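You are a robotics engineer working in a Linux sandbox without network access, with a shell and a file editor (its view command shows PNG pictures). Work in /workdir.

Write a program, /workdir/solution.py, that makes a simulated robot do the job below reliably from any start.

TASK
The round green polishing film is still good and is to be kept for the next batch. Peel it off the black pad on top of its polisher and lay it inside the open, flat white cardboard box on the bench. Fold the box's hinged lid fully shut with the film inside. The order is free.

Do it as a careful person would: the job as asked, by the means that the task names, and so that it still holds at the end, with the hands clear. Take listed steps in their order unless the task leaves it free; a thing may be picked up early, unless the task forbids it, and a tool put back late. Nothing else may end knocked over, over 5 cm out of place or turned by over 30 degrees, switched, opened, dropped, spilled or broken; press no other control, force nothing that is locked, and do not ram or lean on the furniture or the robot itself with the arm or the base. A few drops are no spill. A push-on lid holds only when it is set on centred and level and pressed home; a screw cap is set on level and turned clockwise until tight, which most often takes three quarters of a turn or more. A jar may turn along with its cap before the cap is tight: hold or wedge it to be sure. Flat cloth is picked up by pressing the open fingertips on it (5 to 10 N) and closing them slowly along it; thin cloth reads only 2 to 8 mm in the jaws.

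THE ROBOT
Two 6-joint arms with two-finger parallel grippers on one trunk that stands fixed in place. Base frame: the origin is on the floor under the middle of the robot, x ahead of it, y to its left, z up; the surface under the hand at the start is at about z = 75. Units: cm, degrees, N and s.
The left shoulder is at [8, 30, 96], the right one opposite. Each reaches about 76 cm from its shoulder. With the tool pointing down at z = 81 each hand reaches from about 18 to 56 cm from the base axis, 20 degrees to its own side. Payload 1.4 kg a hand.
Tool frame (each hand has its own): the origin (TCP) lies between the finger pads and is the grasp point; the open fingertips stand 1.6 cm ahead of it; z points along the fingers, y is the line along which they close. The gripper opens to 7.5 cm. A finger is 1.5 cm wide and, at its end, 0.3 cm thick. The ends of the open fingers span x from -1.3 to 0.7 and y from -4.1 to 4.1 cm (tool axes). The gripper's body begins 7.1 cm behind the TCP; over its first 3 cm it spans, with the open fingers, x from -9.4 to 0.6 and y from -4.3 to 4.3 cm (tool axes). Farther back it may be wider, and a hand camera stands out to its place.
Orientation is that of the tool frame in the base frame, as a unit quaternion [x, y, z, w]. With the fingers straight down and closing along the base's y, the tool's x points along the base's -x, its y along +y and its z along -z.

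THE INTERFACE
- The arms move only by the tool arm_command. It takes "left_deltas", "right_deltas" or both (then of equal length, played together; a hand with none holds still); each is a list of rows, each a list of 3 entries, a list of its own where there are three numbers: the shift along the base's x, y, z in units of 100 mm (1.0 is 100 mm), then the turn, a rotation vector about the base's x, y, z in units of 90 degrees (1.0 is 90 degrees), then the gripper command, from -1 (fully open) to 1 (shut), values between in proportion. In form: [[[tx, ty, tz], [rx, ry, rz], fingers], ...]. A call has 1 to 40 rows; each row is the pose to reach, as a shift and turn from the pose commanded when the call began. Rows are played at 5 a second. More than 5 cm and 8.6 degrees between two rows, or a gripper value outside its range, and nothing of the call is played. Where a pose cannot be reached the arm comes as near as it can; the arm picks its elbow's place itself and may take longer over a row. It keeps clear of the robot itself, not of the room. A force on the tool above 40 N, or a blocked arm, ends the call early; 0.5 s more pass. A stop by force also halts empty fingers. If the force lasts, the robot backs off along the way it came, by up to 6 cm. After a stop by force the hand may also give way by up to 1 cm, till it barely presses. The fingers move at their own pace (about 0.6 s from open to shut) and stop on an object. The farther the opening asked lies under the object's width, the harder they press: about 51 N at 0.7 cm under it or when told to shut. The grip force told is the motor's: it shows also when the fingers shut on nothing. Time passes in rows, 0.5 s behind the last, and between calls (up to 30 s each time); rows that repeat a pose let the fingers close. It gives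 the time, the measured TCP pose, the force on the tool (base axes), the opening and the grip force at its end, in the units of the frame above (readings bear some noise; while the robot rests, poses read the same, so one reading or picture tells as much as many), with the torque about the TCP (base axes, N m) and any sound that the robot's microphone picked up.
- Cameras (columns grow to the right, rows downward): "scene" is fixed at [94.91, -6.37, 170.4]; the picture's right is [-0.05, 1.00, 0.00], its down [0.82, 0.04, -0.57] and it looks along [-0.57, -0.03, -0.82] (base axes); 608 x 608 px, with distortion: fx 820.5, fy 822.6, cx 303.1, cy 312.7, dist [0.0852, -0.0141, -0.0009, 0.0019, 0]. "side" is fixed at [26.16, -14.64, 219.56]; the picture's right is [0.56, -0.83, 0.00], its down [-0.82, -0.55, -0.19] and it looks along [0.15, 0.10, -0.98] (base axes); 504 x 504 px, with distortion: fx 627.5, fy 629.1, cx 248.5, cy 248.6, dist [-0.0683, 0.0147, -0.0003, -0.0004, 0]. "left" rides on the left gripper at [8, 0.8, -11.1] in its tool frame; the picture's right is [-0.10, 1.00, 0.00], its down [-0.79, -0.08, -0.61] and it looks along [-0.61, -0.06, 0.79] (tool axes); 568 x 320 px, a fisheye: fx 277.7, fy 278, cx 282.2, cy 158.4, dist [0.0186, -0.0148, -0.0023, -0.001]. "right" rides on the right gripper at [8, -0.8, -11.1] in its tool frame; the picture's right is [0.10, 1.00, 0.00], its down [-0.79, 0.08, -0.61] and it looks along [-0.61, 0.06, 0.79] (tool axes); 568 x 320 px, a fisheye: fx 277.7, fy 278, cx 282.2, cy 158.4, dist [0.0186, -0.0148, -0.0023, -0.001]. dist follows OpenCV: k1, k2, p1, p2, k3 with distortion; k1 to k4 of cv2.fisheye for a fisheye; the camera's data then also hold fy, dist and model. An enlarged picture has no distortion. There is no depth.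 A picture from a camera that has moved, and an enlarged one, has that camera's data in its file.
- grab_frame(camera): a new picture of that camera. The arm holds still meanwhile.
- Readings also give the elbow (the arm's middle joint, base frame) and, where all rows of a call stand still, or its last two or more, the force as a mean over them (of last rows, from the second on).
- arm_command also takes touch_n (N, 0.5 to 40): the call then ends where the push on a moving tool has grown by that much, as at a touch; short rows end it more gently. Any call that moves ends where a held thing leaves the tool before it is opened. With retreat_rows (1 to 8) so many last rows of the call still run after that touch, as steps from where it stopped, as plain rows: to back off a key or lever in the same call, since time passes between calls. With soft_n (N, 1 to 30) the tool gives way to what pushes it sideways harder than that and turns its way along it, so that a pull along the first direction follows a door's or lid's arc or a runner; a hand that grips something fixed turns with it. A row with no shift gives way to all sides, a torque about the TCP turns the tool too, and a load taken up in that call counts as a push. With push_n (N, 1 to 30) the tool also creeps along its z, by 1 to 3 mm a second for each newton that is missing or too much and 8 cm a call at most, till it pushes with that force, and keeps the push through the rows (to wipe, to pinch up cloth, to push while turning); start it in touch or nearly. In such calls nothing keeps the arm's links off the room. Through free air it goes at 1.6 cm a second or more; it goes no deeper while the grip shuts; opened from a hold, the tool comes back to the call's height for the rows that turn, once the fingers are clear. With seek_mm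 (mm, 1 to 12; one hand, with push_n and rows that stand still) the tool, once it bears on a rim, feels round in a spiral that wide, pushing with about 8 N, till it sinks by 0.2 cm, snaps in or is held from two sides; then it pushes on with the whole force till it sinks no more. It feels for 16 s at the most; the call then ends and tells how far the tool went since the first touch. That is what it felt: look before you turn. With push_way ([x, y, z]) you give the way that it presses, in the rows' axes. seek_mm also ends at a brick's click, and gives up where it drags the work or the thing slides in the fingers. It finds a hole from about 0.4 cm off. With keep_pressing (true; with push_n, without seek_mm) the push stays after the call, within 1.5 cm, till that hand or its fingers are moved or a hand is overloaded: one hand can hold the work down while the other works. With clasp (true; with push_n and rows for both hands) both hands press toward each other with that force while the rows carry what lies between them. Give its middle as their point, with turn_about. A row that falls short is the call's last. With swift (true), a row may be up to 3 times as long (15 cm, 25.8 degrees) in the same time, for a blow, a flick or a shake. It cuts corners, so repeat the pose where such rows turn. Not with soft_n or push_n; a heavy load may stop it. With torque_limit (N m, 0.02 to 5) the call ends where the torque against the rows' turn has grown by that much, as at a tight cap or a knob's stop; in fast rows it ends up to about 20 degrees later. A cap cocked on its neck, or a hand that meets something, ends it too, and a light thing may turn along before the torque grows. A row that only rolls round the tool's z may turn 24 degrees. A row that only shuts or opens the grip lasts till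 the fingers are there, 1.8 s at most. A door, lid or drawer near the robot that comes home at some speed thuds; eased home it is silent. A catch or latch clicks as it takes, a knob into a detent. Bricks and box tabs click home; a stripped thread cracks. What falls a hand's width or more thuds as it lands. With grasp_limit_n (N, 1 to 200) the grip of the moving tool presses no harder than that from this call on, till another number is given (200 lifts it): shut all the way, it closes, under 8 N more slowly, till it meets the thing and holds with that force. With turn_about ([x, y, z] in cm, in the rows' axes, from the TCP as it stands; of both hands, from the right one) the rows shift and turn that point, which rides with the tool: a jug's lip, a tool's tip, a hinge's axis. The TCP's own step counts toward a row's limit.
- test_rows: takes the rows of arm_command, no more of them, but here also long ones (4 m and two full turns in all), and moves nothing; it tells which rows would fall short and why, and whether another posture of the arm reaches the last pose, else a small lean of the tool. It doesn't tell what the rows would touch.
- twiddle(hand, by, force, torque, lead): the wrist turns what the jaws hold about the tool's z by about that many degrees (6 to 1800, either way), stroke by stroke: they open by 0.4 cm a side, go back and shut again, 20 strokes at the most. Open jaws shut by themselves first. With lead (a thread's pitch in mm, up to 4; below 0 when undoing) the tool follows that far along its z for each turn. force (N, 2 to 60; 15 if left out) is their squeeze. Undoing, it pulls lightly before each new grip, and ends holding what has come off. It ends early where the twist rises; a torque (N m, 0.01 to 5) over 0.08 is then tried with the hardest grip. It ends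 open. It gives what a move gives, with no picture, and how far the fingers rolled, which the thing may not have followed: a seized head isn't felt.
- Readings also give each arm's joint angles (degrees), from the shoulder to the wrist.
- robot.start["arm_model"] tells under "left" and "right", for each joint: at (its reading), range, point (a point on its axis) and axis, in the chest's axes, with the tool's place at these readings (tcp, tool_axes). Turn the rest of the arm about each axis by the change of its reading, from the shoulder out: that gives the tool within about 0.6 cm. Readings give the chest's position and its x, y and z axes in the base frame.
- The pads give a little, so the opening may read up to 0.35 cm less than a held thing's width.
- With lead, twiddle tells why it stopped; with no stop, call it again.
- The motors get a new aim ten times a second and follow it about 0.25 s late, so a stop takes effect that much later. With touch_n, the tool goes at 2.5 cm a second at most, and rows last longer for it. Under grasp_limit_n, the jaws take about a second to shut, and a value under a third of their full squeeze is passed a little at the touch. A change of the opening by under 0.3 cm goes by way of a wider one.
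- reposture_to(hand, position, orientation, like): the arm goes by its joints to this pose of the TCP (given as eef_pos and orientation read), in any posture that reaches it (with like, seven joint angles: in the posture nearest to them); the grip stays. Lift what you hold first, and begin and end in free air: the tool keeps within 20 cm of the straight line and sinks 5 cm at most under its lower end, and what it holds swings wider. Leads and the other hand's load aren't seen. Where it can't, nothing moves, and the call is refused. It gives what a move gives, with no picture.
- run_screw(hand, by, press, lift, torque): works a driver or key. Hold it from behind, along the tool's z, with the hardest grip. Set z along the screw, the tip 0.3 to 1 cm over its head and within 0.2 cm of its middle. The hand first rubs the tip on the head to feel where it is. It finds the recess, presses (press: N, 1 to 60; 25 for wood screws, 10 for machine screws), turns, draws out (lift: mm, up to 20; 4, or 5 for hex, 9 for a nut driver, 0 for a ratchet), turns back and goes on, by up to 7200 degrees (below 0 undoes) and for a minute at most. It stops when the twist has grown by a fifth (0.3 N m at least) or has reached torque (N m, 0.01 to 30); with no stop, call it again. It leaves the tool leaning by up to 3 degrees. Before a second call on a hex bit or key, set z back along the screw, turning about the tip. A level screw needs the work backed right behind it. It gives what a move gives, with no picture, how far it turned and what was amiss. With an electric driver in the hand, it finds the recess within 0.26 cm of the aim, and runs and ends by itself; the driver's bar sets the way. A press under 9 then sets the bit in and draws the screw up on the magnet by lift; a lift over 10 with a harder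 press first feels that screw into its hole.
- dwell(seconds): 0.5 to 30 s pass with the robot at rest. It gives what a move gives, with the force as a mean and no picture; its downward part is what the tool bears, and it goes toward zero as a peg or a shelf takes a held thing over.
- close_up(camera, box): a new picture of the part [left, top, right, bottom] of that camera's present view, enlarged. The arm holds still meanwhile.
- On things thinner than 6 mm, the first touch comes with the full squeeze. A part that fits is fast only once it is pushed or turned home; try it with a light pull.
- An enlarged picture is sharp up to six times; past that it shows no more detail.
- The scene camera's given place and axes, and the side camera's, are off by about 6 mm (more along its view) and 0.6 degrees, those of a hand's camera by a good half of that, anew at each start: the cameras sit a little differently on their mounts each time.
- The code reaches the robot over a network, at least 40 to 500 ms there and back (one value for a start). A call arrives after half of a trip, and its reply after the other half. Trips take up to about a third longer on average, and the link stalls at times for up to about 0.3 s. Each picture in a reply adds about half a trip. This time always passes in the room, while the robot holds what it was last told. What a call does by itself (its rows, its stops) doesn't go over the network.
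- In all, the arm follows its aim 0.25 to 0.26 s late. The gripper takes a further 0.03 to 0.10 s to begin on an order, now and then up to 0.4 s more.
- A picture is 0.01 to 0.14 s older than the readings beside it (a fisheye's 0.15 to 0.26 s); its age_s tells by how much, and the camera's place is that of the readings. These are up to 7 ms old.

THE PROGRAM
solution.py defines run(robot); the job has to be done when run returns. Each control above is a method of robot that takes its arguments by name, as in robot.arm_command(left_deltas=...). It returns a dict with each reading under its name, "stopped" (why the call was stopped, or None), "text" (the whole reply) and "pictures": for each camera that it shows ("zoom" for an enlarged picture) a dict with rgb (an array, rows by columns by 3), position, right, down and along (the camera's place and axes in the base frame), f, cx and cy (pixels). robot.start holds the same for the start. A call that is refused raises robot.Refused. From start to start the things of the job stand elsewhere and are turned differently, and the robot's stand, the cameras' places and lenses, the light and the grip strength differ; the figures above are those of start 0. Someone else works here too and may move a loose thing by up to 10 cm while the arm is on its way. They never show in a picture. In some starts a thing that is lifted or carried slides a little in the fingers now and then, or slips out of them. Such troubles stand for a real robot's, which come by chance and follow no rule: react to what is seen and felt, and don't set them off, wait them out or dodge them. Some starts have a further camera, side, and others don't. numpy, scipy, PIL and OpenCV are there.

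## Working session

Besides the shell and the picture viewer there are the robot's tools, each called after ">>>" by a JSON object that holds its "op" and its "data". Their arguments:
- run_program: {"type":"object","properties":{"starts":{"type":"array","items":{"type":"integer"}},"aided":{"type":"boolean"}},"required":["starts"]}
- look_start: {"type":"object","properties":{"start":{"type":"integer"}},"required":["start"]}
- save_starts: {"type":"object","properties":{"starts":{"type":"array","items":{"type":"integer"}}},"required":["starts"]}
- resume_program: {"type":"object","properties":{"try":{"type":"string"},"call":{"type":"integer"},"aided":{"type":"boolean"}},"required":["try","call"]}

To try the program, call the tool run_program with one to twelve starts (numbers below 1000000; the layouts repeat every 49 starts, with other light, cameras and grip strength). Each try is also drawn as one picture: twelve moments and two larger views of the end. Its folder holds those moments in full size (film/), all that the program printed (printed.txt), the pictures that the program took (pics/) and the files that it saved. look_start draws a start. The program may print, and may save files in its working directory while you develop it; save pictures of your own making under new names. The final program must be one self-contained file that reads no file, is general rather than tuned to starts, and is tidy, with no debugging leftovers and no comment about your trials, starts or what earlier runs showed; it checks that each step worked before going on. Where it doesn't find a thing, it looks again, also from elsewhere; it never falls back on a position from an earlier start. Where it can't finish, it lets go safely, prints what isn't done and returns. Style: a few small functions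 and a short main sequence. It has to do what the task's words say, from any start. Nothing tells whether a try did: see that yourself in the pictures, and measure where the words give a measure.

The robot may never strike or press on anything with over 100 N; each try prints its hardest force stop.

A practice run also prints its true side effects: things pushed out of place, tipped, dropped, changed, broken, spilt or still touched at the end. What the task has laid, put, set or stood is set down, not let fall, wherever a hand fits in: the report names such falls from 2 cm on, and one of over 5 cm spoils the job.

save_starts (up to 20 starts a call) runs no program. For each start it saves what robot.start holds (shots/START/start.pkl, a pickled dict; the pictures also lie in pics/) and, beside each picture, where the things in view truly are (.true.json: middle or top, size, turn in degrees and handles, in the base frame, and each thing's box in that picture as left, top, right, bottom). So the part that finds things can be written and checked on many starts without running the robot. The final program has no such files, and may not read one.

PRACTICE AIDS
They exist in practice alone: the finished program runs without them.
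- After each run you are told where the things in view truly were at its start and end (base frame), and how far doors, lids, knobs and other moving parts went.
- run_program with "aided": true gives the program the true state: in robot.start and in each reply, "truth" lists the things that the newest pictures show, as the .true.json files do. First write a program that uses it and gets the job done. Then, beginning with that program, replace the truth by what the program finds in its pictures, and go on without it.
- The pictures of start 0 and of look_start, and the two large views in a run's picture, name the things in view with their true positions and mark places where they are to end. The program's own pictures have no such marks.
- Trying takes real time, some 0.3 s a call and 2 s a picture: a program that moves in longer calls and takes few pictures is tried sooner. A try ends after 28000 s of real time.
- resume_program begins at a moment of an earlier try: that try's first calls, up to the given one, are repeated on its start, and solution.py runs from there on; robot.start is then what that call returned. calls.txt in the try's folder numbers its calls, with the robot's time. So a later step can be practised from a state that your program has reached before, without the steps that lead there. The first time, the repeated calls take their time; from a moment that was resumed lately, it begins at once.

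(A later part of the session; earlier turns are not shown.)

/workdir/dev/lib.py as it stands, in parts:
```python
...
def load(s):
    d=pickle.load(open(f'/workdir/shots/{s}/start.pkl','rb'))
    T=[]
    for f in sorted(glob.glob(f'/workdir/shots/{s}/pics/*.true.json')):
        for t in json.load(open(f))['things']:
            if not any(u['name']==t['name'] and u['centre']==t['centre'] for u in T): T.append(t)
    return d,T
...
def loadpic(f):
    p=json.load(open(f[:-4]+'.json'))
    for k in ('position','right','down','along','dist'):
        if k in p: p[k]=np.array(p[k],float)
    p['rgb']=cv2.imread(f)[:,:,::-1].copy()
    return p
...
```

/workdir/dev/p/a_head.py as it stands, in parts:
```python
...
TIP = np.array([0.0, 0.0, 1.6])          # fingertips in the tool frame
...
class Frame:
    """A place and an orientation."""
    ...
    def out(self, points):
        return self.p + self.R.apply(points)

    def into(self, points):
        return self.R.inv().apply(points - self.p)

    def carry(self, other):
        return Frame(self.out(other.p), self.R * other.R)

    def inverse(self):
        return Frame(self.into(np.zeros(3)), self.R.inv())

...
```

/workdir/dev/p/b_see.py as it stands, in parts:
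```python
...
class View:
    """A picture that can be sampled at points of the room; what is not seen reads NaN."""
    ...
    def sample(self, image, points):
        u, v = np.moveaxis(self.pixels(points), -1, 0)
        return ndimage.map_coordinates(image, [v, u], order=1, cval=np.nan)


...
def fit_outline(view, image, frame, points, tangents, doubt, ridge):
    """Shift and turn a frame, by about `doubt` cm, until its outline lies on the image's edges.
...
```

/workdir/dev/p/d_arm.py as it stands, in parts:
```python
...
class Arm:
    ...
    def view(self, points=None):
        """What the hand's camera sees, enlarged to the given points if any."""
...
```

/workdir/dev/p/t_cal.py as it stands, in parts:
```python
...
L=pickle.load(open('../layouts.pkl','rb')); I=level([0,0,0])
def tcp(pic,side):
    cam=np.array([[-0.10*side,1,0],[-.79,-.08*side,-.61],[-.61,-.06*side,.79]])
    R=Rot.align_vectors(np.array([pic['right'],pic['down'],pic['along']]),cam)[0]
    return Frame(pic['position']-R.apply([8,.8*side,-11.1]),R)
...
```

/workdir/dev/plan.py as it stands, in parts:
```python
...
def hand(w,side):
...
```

View /workdir/dev/m.png

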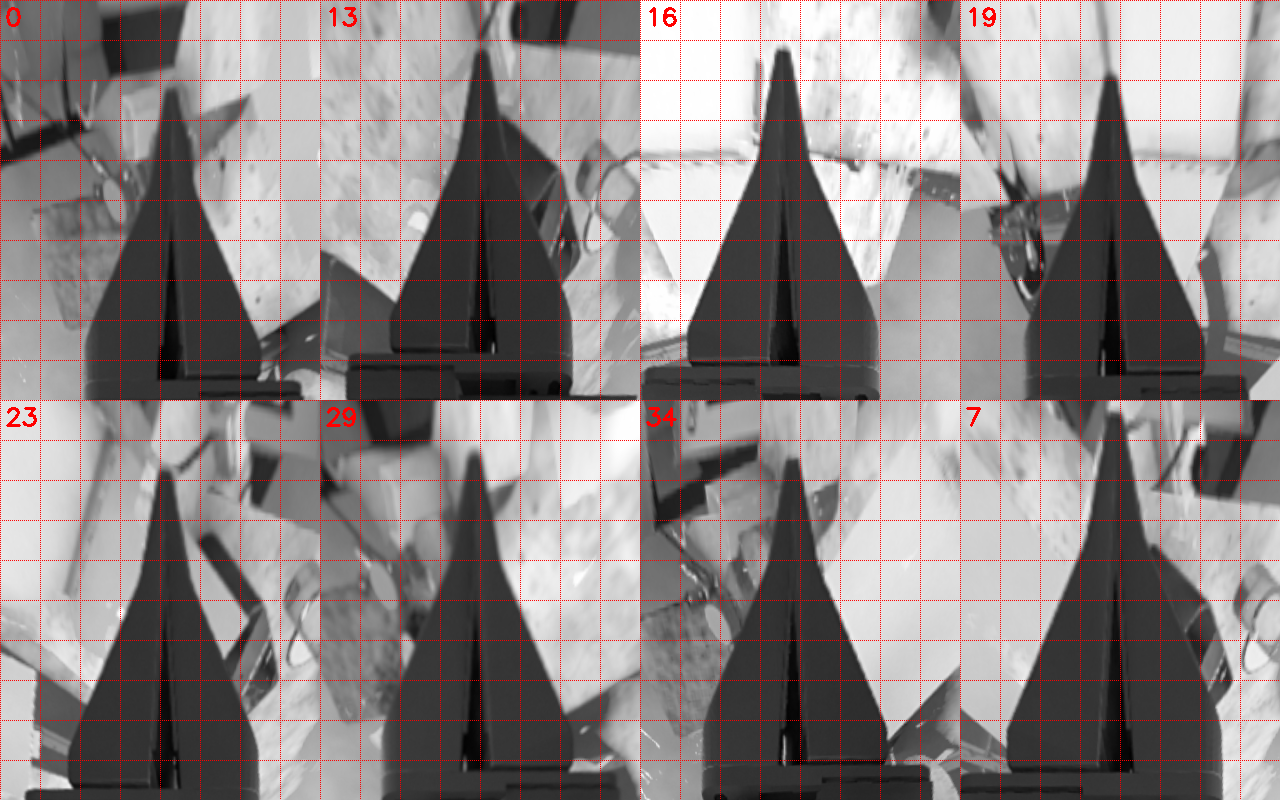

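```bash
cd /workdir/dev/p; cat > t_tip.py <<'E'
from t_cal import *
from lib import rays
FINGER=np.array([[0.65,2.27,-5.9],[0.65,2.25,-5.15],[0.65,0.65,-1.15],[0.65,0.2,1.6]])
def fit_fingers(view,image,hand):
    corners=np.vstack([FINGER,FINGER[::-1]*[1,-1,1]])
    points=np.linspace(corners[:-1],corners[1:],19)[1::2].reshape(-1,3); tang=np.tile(np.diff(corners,axis=0),(9,1)); tang*=0.1/np.linalg.norm(tang,axis=1)[:,None]
    eye=hand.into(view.eye)
    f,clear=fit_outline(view,-image,Frame(view.eye,hand.R),points-eye,tang,0.3,False)
    return Frame(f.out(-eye),f.R),clear,points
D=[]
for s in (0,13,16,19,23,29,34,7):
    side=1 if L[s]['film'][1]>0 else -1
    f=sorted(x for x in glob.glob(f'/workdir/runs/013_start{s}/pics/*.png') if '000_' not in x and 'zoom' not in x)
    ps=[loadpic(x) for x in f]; D.append((s,side,ps))
ims=[];M=[];al=[]
for s,side,ps in D:
    v=View(ps[0]); P=tcp(ps[0],side); o=[]
    for sel in (ps,ps[:2],ps[:1],ps[1:2]):
        G=np.max([View(p).grey for p in sel],0); H,clear,pts=fit_fingers(v,G,P); E=P.inverse().carry(H)
        o.append('%s %s %.2f'%(E.out(TIP)-TIP,E.R.as_rotvec(degrees=True).round(1),clear.mean()))
        if sel is ps:
            M.append(np.r_[E.out(TIP)-TIP,E.R.as_rotvec(degrees=True)])
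            Y,Z=np.meshgrid(np.arange(-3,3,.0125),np.arange(2.5,-6.5,-.0125))
            al.append(v.sample(G,H.out(np.stack([0*Y+.65,Y*side,Z],-1).reshape(-1,3))).reshape(Y.shape))
    print(s,' | '.join(o))
print(np.mean(M,0),np.std(M,0))
im=cv2.cvtColor(np.nan_to_num(np.mean(al,0)).astype(np.uint8),cv2.COLOR_GRAY2BGR)
for p in pts: cv2.circle(im,(int((p[1]+3)*80),int((2.5-p[2])*80)),1,(0,0,255),-1)
cv2.imwrite('../m.png',im)
E
python3 t_tip.py 2>&1 | tail -13
```

```text
0 [-0.33  0.31 -0.29] [ 0.1 -1.1 -0.4] 0.86 | [-0.29  0.32 -0.3 ] [ 0.  -0.9 -0.2] 0.74 | [-0.39  0.36 -0.19] [-0.1 -0.4 -0.4] 0.54 | [-0.34  0.33 -0.28] [ 0.  -1.2 -0.2] 0.55
13 [-0.01  0.04  0.19] [-0.1 -0.5 -0.2] 0.85 | [-0.05 -0.02  0.14] [ 0.3 -0.8 -0.1] 0.71 | [-0.04  0.01  0.15] [ 0.1 -0.8  0. ] 0.72 | [-0.11  0.02  0.34] [-0.4 -0.3 -0. ] 0.58
16 [ 0.29 -0.39 -0.32] [ 0.2 -0.6  0.5] 0.88 | [ 0.25 -0.38 -0.25] [ 0.1 -0.8  0.4] 0.86 | [ 0.16 -0.4  -0.07] [-0.2 -0.7  0.2] 0.76 | [ 0.21 -0.43 -0.24] [ 0.5 -1.1  0.6] 0.75
19 [-0.09 -0.24 -0.3 ] [ 0.6 -0.8 -0. ] 0.83 | [-0.18 -0.24 -0.16] [ 0.8 -1.   0.2] 0.78 | [-0.22 -0.24 -0.08] [ 0.9 -0.9 -0.1] 0.70 | [-0.15 -0.22 -0.23] [ 0.6 -0.5  0.2] 0.48
23 [ 0.18  0.13 -0.67] [-0.2 -1.  -0.2] 0.84 | [ 0.19  0.13 -0.67] [-0.2 -0.8  0.1] 0.81 | [ 0.16  0.13 -0.66] [-0.2 -1.   0. ] 0.81 | [ 0.12  0.09 -0.66] [-0.1 -0.8 -0.1] 0.56
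29 [ 0.24 -0.17 -0.33] [ 0.4 -0.7  0. ] 0.84 | [ 0.28 -0.18 -0.43] [ 0.5 -0.7  0. ] 0.71 | [ 0.21 -0.16 -0.36] [ 0.6 -0.8 -0.2] 0.65 | [ 0.02 -0.13  0.02] [-0.3  0.   0.3] 0.46
34 [ 0.05 -0.22 -0.13] [ 0.6 -0.8  0.2] 0.85 | [ 0.01 -0.2  -0.05] [ 0.4 -0.9  0.2] 0.79 | [ 0.02 -0.2  -0.18] [ 0.5 -0.8 -0.1] 0.56 | [ 0.04 -0.21 -0.13] [ 0.4 -0.9 -0.1] 0.56
7 [ 0.96  0.01 -0.75] [-0.1 -1.   0.1] 0.87 | [ 1.02  0.01 -0.87] [-0.2 -0.7  0.2] 0.79 | [ 1.02 -0.01 -0.82] [ 0.  -0.7  0.1] 0.70 | [ 1.   -0.01 -0.88] [-0.1 -0.7  0.2] 0.68
[ 0.16 -0.07 -0.33  0.17 -0.8   0.  ] [0.36 0.22 0.28 0.28 0.19 0.25]
```

View /workdir/dev/m.png

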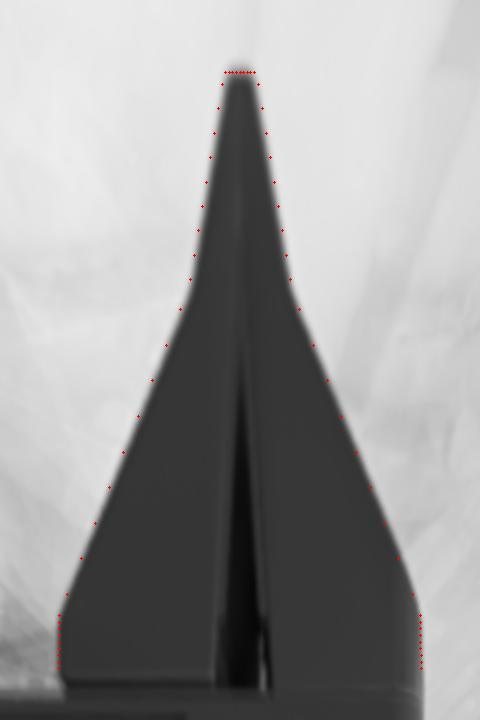

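```bash
cd /workdir/dev/p; cat > t_tip2.py <<'E'
from t_cal import *
from lib import load
import multiprocessing as mp
FINGER=np.array([[0.65,2.27,-5.9],[0.65,2.25,-5.15],[0.65,0.65,-1.15],[0.65,0.2,1.6]])
def fit(view,image,hand,w,F):
    c=np.vstack([F,F[-1]*[1,0,1]])+[0,w/2,0]; P=[];T=[]
    for cc in (c,c[::-1]*[1,-1,1]):
        P.append(np.linspace(cc[:-1],cc[1:],13)[1::2].reshape(-1,3)); T.append(np.tile(np.diff(cc,axis=0),(6,1)))
    P=np.vstack(P);T=np.vstack(T); T*=0.1/np.linalg.norm(T,axis=1)[:,None]; eye=hand.into(view.eye)
    f,clear=fit_outline(view,-image,Frame(view.eye,hand.R),P-eye,T,0.3,False)
    return hand.inverse().carry(Frame(f.out(-eye),f.R)),clear
def job(a):
    i,n,F=a; d,_=load(i); v=View(d['pictures'][n]); H=Frame(d[n+'_eef_pos'],Rot.from_quat(d[n+'_orientation']))
    E,cl=fit(v,v.grey,H,7.5,F); return np.r_[E.out(TIP)-TIP,E.R.as_rotvec(degrees=True),min(cl.reshape(2,-1).mean(1)),i,n=='left']
if __name__=='__main__':
    F=FINGER
    with mp.Pool(4) as p: R=np.array(p.map(job,[(i,n,F) for i in range(49) for n in ('left','right')]))
    G=R[R[:,6]>.4]; print(len(G),'mean',np.mean(G,0),'median',np.median(G,0),'std',G.std(0))
    ray=np.array([-.5,0,.86]); print('along',(G[:,:3]@ray).mean(),(G[:,:3]@ray).std(),'perp',(G[:,:3]@[.86,0,.5]).mean(),(G[:,:3]@[.86,0,.5]).std())
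    for s in (0,13,16,19,23,29,34,7): print(R[2*s+(L[s]['film'][1]<0)])
E
nproc; python3 t_tip2.py
```

```text
2
82 mean [ 0.07  0.01 -0.15 -0.04 -0.48  0.02  0.54 22.89  0.5 ] median [ 0.05  0.03 -0.09  0.01 -0.49 -0.02  0.52 22.    0.5 ] std [ 0.26  0.22  0.3   0.45  0.35  0.4   0.07 14.31  0.5 ]
along -0.15886903360381324 0.32873289100495595 perp -0.01700253698276417 0.2184065357755114
[-0.48  0.39 -0.18  0.34 -0.89 -0.64  0.54  0.    0.  ]
[-0.09  0.06  0.47 -0.54  0.07 -0.2   0.55 13.    1.  ]
[ 0.23 -0.39 -0.06  0.14 -0.71 -0.03  0.79 16.    1.  ]
[-0.2  -0.13 -0.06  0.54 -0.69  0.03  0.51 19.    0.  ]
[ 0.23  0.16 -0.47 -0.44 -0.49 -0.22  0.52 23.    1.  ]
[ 0.2  -0.11 -0.08  0.21 -0.44  0.07  0.53 29.    0.  ]
[-0.16 -0.15  0.14  0.32 -0.91 -0.19  0.48 34.    0.  ]
[ 0.99 -0.11 -0.58 -0.03 -0.04 -0.41  0.46  7.    1.  ]
```

```bash
cd /workdir/dev/p; ls -la; cat build.sh; cat a_head.py b_see.py
```

```text
total 116
drwxr-xr-x 2 agent agent  4096 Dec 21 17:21 .
drwxr-xr-x 3 agent agent  4096 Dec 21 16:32 ..
-rw-r--r-- 1 agent agent  2375 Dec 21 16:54 a_head.py
-rw-r--r-- 1 agent agent  7827 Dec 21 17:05 b_see.py
-rwxr-xr-x 1 agent agent   196 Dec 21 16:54 build.sh
-rw-r--r-- 1 agent agent  4162 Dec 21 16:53 c_plan.py
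-rw-r--r-- 1 agent agent  4681 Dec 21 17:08 d_arm.py
-rw-r--r-- 1 agent agent 10445 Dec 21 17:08 e_steps.py
-rw-r--r-- 1 agent agent  1536 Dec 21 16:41 t_box.py
-rw-r--r-- 1 agent agent  1106 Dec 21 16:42 t_box2.py
-rw-r--r-- 1 agent agent  1792 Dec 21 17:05 t_cal.py
-rw-r--r-- 1 agent agent  1297 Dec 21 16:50 t_lid.py
-rw-r--r-- 1 agent agent   794 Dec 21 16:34 t_place.py
-rw-r--r-- 1 agent agent  1261 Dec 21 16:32 t_plan.py
-rw-r--r-- 1 agent agent   888 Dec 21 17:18 t_prof.py
-rw-r--r-- 1 agent agent   602 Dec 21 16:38 t_scene.py
-rw-r--r-- 1 agent agent   557 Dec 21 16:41 t_scene2.py
-rw-r--r-- 1 agent agent  1643 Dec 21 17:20 t_tip.py
-rw-r--r-- 1 agent agent  1344 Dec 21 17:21 t_tip2.py
-rw-r--r-- 1 agent agent  2603 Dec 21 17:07 t_x.py
-rw-r--r-- 1 agent agent  2029 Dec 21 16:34 x_data.py
-rw-r--r-- 1 agent agent  4205 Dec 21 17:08 z_dbg.py
-rw-r--r-- 1 agent agent    37 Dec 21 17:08 z_opt.py
#!/bin/bash
cd /workdir/dev/p; cat a_head.py b_see.py c_plan.py d_arm.py e_steps.py $@ > /workdir/solution.py; python3 -c "exec(open('/workdir/solution.py').read())" && wc -l /workdir/solution.py
"""Take the green film off its polisher, lay it in its box and fold the lid shut.

The film lies flush on its pad, so a fingertip first slides its edge out over
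the rim. The jaws pinch that edge, lift the film off and roll it down into the
box. A fingertip then swings the lid shut. Units are cm and degrees.
"""
from itertools import product

import cv2
import numpy as np
from scipy import ndimage
from scipy.optimize import least_squares
from scipy.spatial.transform import Rotation as Rot

UP = np.array([0.0, 0.0, 1.0])
BENCH_Z = 75.0
FILM_R, FREE_FILM = 6.35, 10.5           # its radius, and its length beyond the fingertips
PLATE = np.array([-0.7, -0.3, -3.4])     # middle of the polisher's top plate from its pad
PLATE_HALF, POST_OFF = 11.9, 9.4
RIM_HALF, RIM_HIGH, FLOOR = 6.9, 1.4, 0.4
HINGE = np.array([7.0, 0.0, 1.5])        # box frame: on the bench, x toward the hinge
LID_LONG, LID_OPEN = 14.2, 125.0
TIP = np.array([0.0, 0.0, 1.6])          # fingertips in the tool frame
WRIST = np.array([4.42, 0.0, 16.6])      # TCP from the wrist's centre, tool axes
UPPER_ARM, FOREARM, WRIST_LINK = 26.4, 25.22, 7.41
MOST_ROOM = 3.5                          # more room round the hand is of no use


class GiveUp(Exception):
    """A step could not be done."""


def turn(axes, angles):
    return Rot.from_euler(axes, angles, degrees=True)


def way(azimuth):
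    return np.array([np.cos(np.radians(azimuth)), np.sin(np.radians(azimuth)), 0.0])


def bearing(vector):
    return np.degrees(np.arctan2(vector[1], vector[0]))


def tool(heading, tilt, roll):
    """Fingers down, then tilted toward a heading and rolled about their own axis."""
    return turn('ZYZ', [heading, 180 - tilt, roll])


class Frame:
    """A place and an orientation."""

    def __init__(self, p, R):
        self.p, self.R = np.array(p, float), R

    def out(self, points):
        return self.p + self.R.apply(points)

    def into(self, points):
        return self.R.inv().apply(points - self.p)

    def carry(self, other):
        return Frame(self.out(other.p), self.R * other.R)

    def inverse(self):
        return Frame(self.into(np.zeros(3)), self.R.inv())

    def shifted(self, shift):
        return Frame(self.p + shift, self.R)

    @property
    def yaw(self):
        return bearing(self.R.apply([1, 0, 0]))


def level(p, yaw=0.0):
    return Frame(p, turn('z', yaw))


# ---------------------------------------------------------------- seeing

class View:
    """A picture that can be sampled at points of the room; what is not seen reads NaN."""

    def __init__(self, picture, hand_error=None):
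        self.picture, self.eye = picture, np.array(picture['position'], float)
        self.axes = np.array([picture['right'], picture['down'], picture['along']])
        self.focal = np.array([picture['f'], picture.get('fy', picture['f'])])
        self.centre = np.array([picture['cx'], picture['cy']])
        rgb = picture['rgb'].astype(np.float32)
        if hand_error:
            self.eye, self.axes = hand_error.out(self.eye), hand_error.R.apply(self.axes)
            rows, columns = np.indices(rgb.shape[:2])
            shut_fingers = (rows - self.centre[1] + 0.13 * self.focal[1]
                            > 1.34 * np.abs(columns - self.centre[0]))
            rgb[shut_fingers] = np.nan
        self.grey = rgb.mean(axis=2)
        self.green = rgb[..., 1] - (rgb[..., 0] + rgb[..., 2]) / 2

    def pixels(self, points):
        pic = self.picture
        seen = (points - self.eye) @ self.axes.T
        off = np.hypot(seen[..., 0], seen[..., 1]) + 1e-9
        angle, k = np.minimum(np.arctan2(off, seen[..., 2]), 1.3), pic.get('dist', [0, 0])
        if pic.get('model') == 'fisheye':
            radius = angle * np.polyval([k[3], k[2], k[1], k[0], 1], angle**2)
        else:
            radius = np.tan(angle) * np.polyval([k[1], k[0], 1], np.minimum(np.tan(angle)**2, 1))
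        return seen[..., :2] * (radius / off)[..., None] * self.focal + self.centre

    def sample(self, image, points):
        u, v = np.moveaxis(self.pixels(points), -1, 0)
        return ndimage.map_coordinates(image, [v, u], order=1, cval=np.nan)


def grid(frame, half, step):
    """Points of a square in the frame's plane, indexed [x, y]."""
    ticks = np.arange(-half, half + step / 2, step)
    flat = np.array(np.meshgrid(ticks, ticks, [0.0], indexing='ij')).reshape(3, -1).T
    return frame.out(flat).reshape(len(ticks), len(ticks), 3)


def find_disc(view, middle, span, heights):
    """Where a level green disc of the film's size stands out most, and by how much."""
    radii = np.linalg.norm(grid(level([0, 0, 0]), 8, 0.5), axis=2)
    disc, ring = (radii < FILM_R) * 1.0, ((radii > FILM_R) & (radii < 8)) * 1.0
    found = []
    for z in heights:
        points = grid(level([middle[0], middle[1], z]), span + 8, 0.5)
        green = view.sample(view.green, points)
        inside, around = (
            cv2.filter2D(np.nan_to_num(green), -1, area)
            / np.maximum(cv2.filter2D(np.isfinite(green) * 1.0, -1, area), 0.6 * area.sum())
            for area in (disc, ring))
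        score, points = (inside - np.maximum(around, 0))[16:-16, 16:-16], points[16:-16, 16:-16]
        best = np.unravel_index(score.argmax(), score.shape)
        found.append((score[best], level(points[best])))
    return max(found, key=lambda item: item[0])


def find_squares(view, middle, span, half, yaws, slack):
    """Level squares near `middle` whose sides lie on straight edges, the clearest first."""
    step, found = 0.2, []
    side, rim = int(round(half / step)), int(round(half / step)) + 5
    for yaw in yaws:
        points = grid(level(middle, yaw), span + rim * step, step)
        top, score = np.log(view.sample(view.grey, points) + 30), 0
        for axis in (0, 1):
            slope = np.tanh(np.nan_to_num(np.gradient(top, axis=axis)) / 0.03)
            lines = np.abs(ndimage.uniform_filter1d(slope, int(1.8 * side), axis=1 - axis))
            lines = np.sqrt(ndimage.maximum_filter1d(lines, int(2 * slack / step) + 1, axis=axis))
            lines = ndimage.uniform_filter1d(lines, 5, axis=axis)
            score = score + np.roll(lines, side, axis) + np.roll(lines, -side, axis)
        score, points = score[rim:-rim, rim:-rim], points[rim:-rim, rim:-rim]
        best = np.unravel_index(score.argmax(), score.shape)
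        found.append((score[best], level(points[best], yaw)))
    return [frame for _, frame in sorted(found, key=lambda item: -item[0])]


def edge_table(image, pixels, along, ridge):
    """How clearly the image steps down, or shows a thin bright line, across each outline point."""
    across = along[:, ::-1] * [-1, 1] / np.linalg.norm(along, axis=1)[:, None]
    patch = (pixels[:, None, None] + np.arange(-40, 40.1, 0.25)[:, None, None] * across[:, None, None]
             + np.linspace(-1, 1, 5)[:, None] * along[:, None, None])
    profile = ndimage.map_coordinates(image, [patch[..., 1], patch[..., 0]], order=1, cval=np.nan)
    profile = ndimage.gaussian_filter1d(profile.mean(axis=2), 2, axis=1)
    if ridge:
        drops = [np.maximum(profile - np.roll(profile, shift, axis=1), 0) for shift in (-12, 12)]
        strength = np.nan_to_num(np.sqrt(drops[0] * drops[1]))
    else:
        strength = np.nan_to_num(np.maximum(np.roll(profile, 4, 1) - np.roll(profile, -4, 1), 0))
    strength[:, :12] = strength[:, -12:] = 0
    return across, strength / (strength + 15)


def fit_outline(view, image, frame, points, tangents, doubt, ridge):
    """Shift and turn a frame, by about `doubt` cm, until its outline lies on the image's edges.

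    Also gives how clearly each point of the outline was seen, from 0 to 1.
    """
    random, x = np.random.default_rng(0), np.zeros(6)
    spread, index = np.array([1, 1, 1, 2.5, 2.5, 2.5]) * doubt, np.arange(len(points))

    def placed(x):
        return Frame(frame.p + x[:3], Rot.from_rotvec(x[3:], degrees=True) * frame.R)

    for widest in (1.0, 0.2):
        pixels = view.pixels(placed(x).out(points))
        along = view.pixels(placed(x).out(points + tangents)) - pixels
        across, table = edge_table(image, pixels, along, ridge)
        slopes = np.array([((view.pixels(placed(x + 0.01 * unit).out(points)) - pixels) * across).sum(1)
                           for unit in np.eye(6)]) * 100 * table.any(axis=1)
        crowd = np.zeros((1, 6))
        for blur in np.geomspace(widest * 20, 0.2, 12):
            stiffness = slopes @ slopes.T / (len(points) * blur**2) + np.diag(1 / spread**2)
            trials = random.multivariate_normal(np.zeros(6), np.linalg.inv(stiffness) / 3, 4000)
            crowd = np.vstack([crowd, crowd[random.integers(len(crowd), size=4000)] + trials])
            cells = np.clip(np.rint(4 * crowd @ slopes).astype(int) + 160, 0, 320)
            clear = ndimage.maximum_filter1d(table, 1 + 2 * int(blur), axis=1)[index, cells]
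            order = np.argsort(0.004 * (((x + crowd) / spread)**2).sum(1) - clear.mean(1))
            crowd = crowd[order[:100]]
        x = x + crowd[0]
    return placed(x), clear[order[0]]


def fit_film(view, frame, doubt):
    normals = np.array([way(azimuth) for azimuth in range(0, 360, 6)])
    return fit_outline(view, view.green + 0.2 * view.grey, frame, FILM_R * normals,
                       np.cross(UP, normals) * 0.3, doubt, False)


def fit_box(view, frame, doubt):
    normals = np.repeat([way(azimuth) for azimuth in range(0, 360, 90)], 12, axis=0)
    tangents = np.cross(UP, normals)
    points = RIM_HALF * normals + RIM_HIGH * UP + np.tile(np.linspace(-6, 6, 12), 4)[:, None] * tangents
    return fit_outline(view, view.grey, frame, points, tangents * 0.5, doubt, True)


def lid_vote(view, box):
    """1 if plain light card stands up at this box's hinge, -1 if not, 0 if that is hidden."""
    lid = lid_frame(box, LID_OPEN)
    grey = view.sample(cv2.GaussianBlur(view.grey, (0, 0), 1.5),
                       grid(Frame(lid.out([5, 0, 0]), lid.R), 4, 0.25))
    rough = np.abs(grey - ndimage.convolve(grey, np.ones((7, 7)) / 49, mode='nearest'))
    card = (rough < 0.9) & (grey > 0.6 * np.nanpercentile(view.grey, 90))
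    return np.mean((2.0 * card - 1) * np.isfinite(rough))
```

```bash
cd /workdir/dev/p; cat c_plan.py d_arm.py
```

```text
# ---------------------------------------------------------------- planning

def joints(side, pose):
    """Swing, shoulder, elbow, wrist, sway and roll (radians) that put the tool at a pose."""
    wrist = pose.out(-WRIST) - [6, 30 * side, 96]
    swing = np.arctan2(wrist[1], wrist[0])
    pitch, sway, roll = (Rot.from_euler('z', -swing) * pose.R).as_euler('YXZ')
    pitch %= 2 * np.pi
    out = np.hypot(*wrist[:2]) - 2 - WRIST_LINK * np.sin(pitch)
    high = wrist[2] - WRIST_LINK * np.cos(pitch)
    elbow = np.arccos(np.clip((out**2 + high**2 - UPPER_ARM**2 - FOREARM**2)
                              / (2 * UPPER_ARM * FOREARM), -1, 1))
    shoulder = np.arctan2(high, out) + np.angle(UPPER_ARM + FOREARM * np.exp(1j * elbow))
    return np.array([swing, shoulder, elbow, pitch + shoulder - elbow, sway, roll])


def tool_pose(side, q):
    pitch = q[3] - q[1] + q[2]
    wrist = (2 + UPPER_ARM * np.exp(1j * q[1]) + FOREARM * np.exp(1j * (q[1] - q[2]))
             + WRIST_LINK * 1j * np.exp(-1j * pitch))
    R = Rot.from_euler('z', q[0]) * Rot.from_euler('YXZ', [pitch, q[4], q[5]])
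    return Frame([6, 30 * side, 96 + wrist.imag] + wrist.real * way(np.degrees(q[0]))
                 + R.apply(WRIST), R)


def spare_reach(q):
    """Distance to the nearest joint limit, in cm (4 degrees count as 1 cm)."""
    elbow, wrist, sway, roll = np.degrees(q[2:])
    angle = min(160 - elbow, 88 - abs(wrist - 103.8), 88 - abs(sway), 118 - abs(roll))
    return min(angle / 4, 1.5 * (UPPER_ARM + FOREARM) * (1 - np.cos(max(q[2], 0) / 2)))


def hand_points(opening):
    """Points on the hand's outline in the tool frame, without the fingertips."""
    parts = [((-9.4, 0.6), (-4.3, 4.3), (-9.5, -7.1)), ((-7.3, -1.5), (-2.9, 2.9), (-22, -10)),
             ((7.2, 10.2), (-2.1, 2.1), (-13.4, -10.4)), ((-1.5, 7.2), (-1, 1), (-12.7, -11.5))]
    for z, back, thick in ((-2, 3.3, 1.6), (-4, 4.6, 2.3), (-5.5, 8.3, 2.6)):
        parts.append(((-back, 0.6), (-opening / 2 - thick, opening / 2 + thick), (z, z)))
    return np.array([point for part in parts for point in product(
        *(np.linspace(a, b, int(np.ceil((b - a) / 2.5)) + 1) for a, b in part))])


def polisher_blocks(pad):
    """Blocks (frame, middle, half sizes) round the polisher, its posts and what stands beside it."""
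    blocks = [((0, 0, -12), (12, 12, 12)), ((0, 0, -16), (14.8, 12, 8.5)),
              ((0, 0, -18.5), (17.6, 12, 5)), ((0, 0, -15.5), (17.5, 40, 8)),
              ((0, 0, -24), (80, 80, 1))]
    for x, y in product((-1, 1), repeat=2):
        corner = np.array([x, y, 0])
        blocks += [(corner * POST_OFF + 4.4 * UP, (1.4, 1.4, 4.4)),
                   (corner * (POST_OFF - 1.2) + 4.2 * UP, (1, 1, 0.5)),
                   (corner * (POST_OFF + 2) + 6.2 * UP, (2.6, 2.6, 1.2))]
    return [(pad, PLATE + middle, half) for middle, half in blocks]


def lid_frame(box, angle):
    """Origin on the hinge, x along the lid, z out of its inner face."""
    return Frame(box.out(HINGE), box.R * turn('y', 180 + angle))


def lid_block(box):
    return lid_frame(box, LID_OPEN), (7.6, 0, 0), (7.6, 7, 0.1)


def clearance(points, blocks):
    least = np.inf
    for frame, middle, half in blocks:
        over = np.abs(frame.into(points) - middle) - half
        gaps = np.linalg.norm(np.maximum(over, 0), axis=1) + np.minimum(over.max(axis=1), 0)
        least = min(least, gaps.min())
    return least


def choose(arm, options, blocks, opening=0.0):
    """Of (penalty, poses) options, the poses that best keep off joint limits and blocks."""
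    hand, best = hand_points(opening), (-np.inf, 0, None)
    for penalty, poses in sorted(options, key=lambda option: option[0]):
        if MOST_ROOM - penalty <= best[0]:
            break
        room = min(MOST_ROOM, *(spare_reach(joints(arm.side, pose) - arm.offsets) for pose in poses))
        if room - penalty > best[0]:
            room = min(room, clearance(np.vstack([pose.out(hand) for pose in poses]), blocks))
            if room - penalty > best[0]:
                best = room - penalty, room, poses
    if best[1] <= 0:
        raise GiveUp('there is no room for the hand')
    return best[2]


# ---------------------------------------------------------------- moving

class Arm:
    """One arm. Its joints read some degrees off; `offsets` is learnt from what its camera sees."""

    def __init__(self, robot, side):
        self.robot, self.side, self.name = robot, side, 'left' if side > 0 else 'right'
        self.base, self.opening = np.array([6.0, 30 * side, 0]), 0.0
        self.offsets, self.sightings = np.zeros(6), []
        self.read(robot.start)
        self.sent = self.reading

    def read(self, reply):
        self.reading = Frame(reply[self.name + '_eef_pos'],
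                             Rot.from_quat(reply[self.name + '_orientation']))
        self.width = reply[self.name + '_width']

    def corrected(self, pose, sign=1):
        return tool_pose(self.side, joints(self.side, pose) + sign * self.offsets)

    @property
    def pose(self):
        return self.corrected(self.reading)

    @property
    def aim(self):
        return self.corrected(self.sent)

    def radial(self, point):
        return bearing(point - self.base)

    def play(self, poses):
        for first in range(0, len(poses), 40):
            part = [self.corrected(pose, -1) for pose in poses[first:first + 40]]
            rows = [[((pose.p - self.sent.p) / 10).tolist(),
                     ((pose.R * self.sent.R.inv()).as_rotvec(degrees=True) / 90).tolist(),
                     1 - self.opening / 3.75] for pose in part]
            reply = self.robot.arm_command(**{self.name + '_deltas': rows})
            self.read(reply)
            cut_short = reply['stopped'] or 'out of reach' in reply['text']
            self.sent = self.reading if cut_short else part[-1]
            if reply['stopped']:
                raise GiveUp(reply['stopped'])

    def move(self, *goals, step=1.0):
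        """Straight lines through the goals, `step` cm a row."""
        poses, start = [], self.aim
        for goal in goals:
            shift, spin = goal.p - start.p, (goal.R * start.R.inv()).as_rotvec()
            count = int(max(np.linalg.norm(shift) / step, np.linalg.norm(spin) / 0.1)) + 1
            poses += [Frame(start.p + t * shift, Rot.from_rotvec(t * spin) * start.R)
                      for t in np.linspace(0, 1, count + 1)[1:]]
            start = goal
        self.play(poses)

    def swing(self, goal):
        """A long move that keeps every joint between its two end values."""
        start, end = joints(self.side, self.aim), joints(self.side, goal)
        count = int(np.linalg.norm((end - start) / [0.04, 0.04, 0.05, 0.07, 0.07, 0.1])) + 1
        self.play([tool_pose(self.side, start + t * (end - start))
                   for t in np.linspace(0, 1, count + 1)[1:]])

    def settle(self, goal):
        """Lead the aim on until the soft joints have brought the hand to the goal."""
        for _ in range(4):
            miss = goal.p - self.pose.p
            if np.linalg.norm(miss) < 0.15:
                return
            self.move(Frame(self.aim.p + miss, goal.R * self.pose.R.inv() * self.aim.R), step=0.5)

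    def grip(self, opening):
        self.opening = opening
        self.play([self.aim] * 5)

    def view(self, points=None):
        """What the hand's camera sees, enlarged to the given points if any."""
        error = self.pose.carry(self.reading.inverse())
        view = View(self.robot.grab_frame(camera=self.name)['pictures'][self.name], error)
        if points is None:
            return view
        pixels, size = view.pixels(points).reshape(-1, 2), np.array(view.grey.shape[::-1])
        box = [*np.clip(pixels.min(0), 0, size - 40), *np.clip(pixels.max(0), 40, size)]
        reply = self.robot.close_up(camera=self.name, box=[int(edge) for edge in box])
        return View(reply['pictures']['zoom'], error)

    def learn(self, seen, place, doubts):
        """Refit the offsets so that all things seen lie level and at their known places.

        `doubts` are those of x, y, z and the tilt. Gives the thing just seen as it then appears.
        """
        local = self.pose.inverse().carry(seen)
        self.sightings.append((joints(self.side, self.reading), local, place, doubts))

        def misses(offsets):
            found = [np.degrees(offsets) / 3]
            for q, local, place, doubts in self.sightings:
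                thing = tool_pose(self.side, q + offsets).carry(local)
                found += [(thing.p - place) / doubts[:3], np.degrees(thing.R.apply(UP)[:2]) / doubts[3]]
            return np.concatenate(found)

        self.offsets = least_squares(misses, self.offsets, loss='soft_l1', f_scale=2).x
        seen = self.pose.carry(local)
        return level(seen.p, seen.yaw)
```

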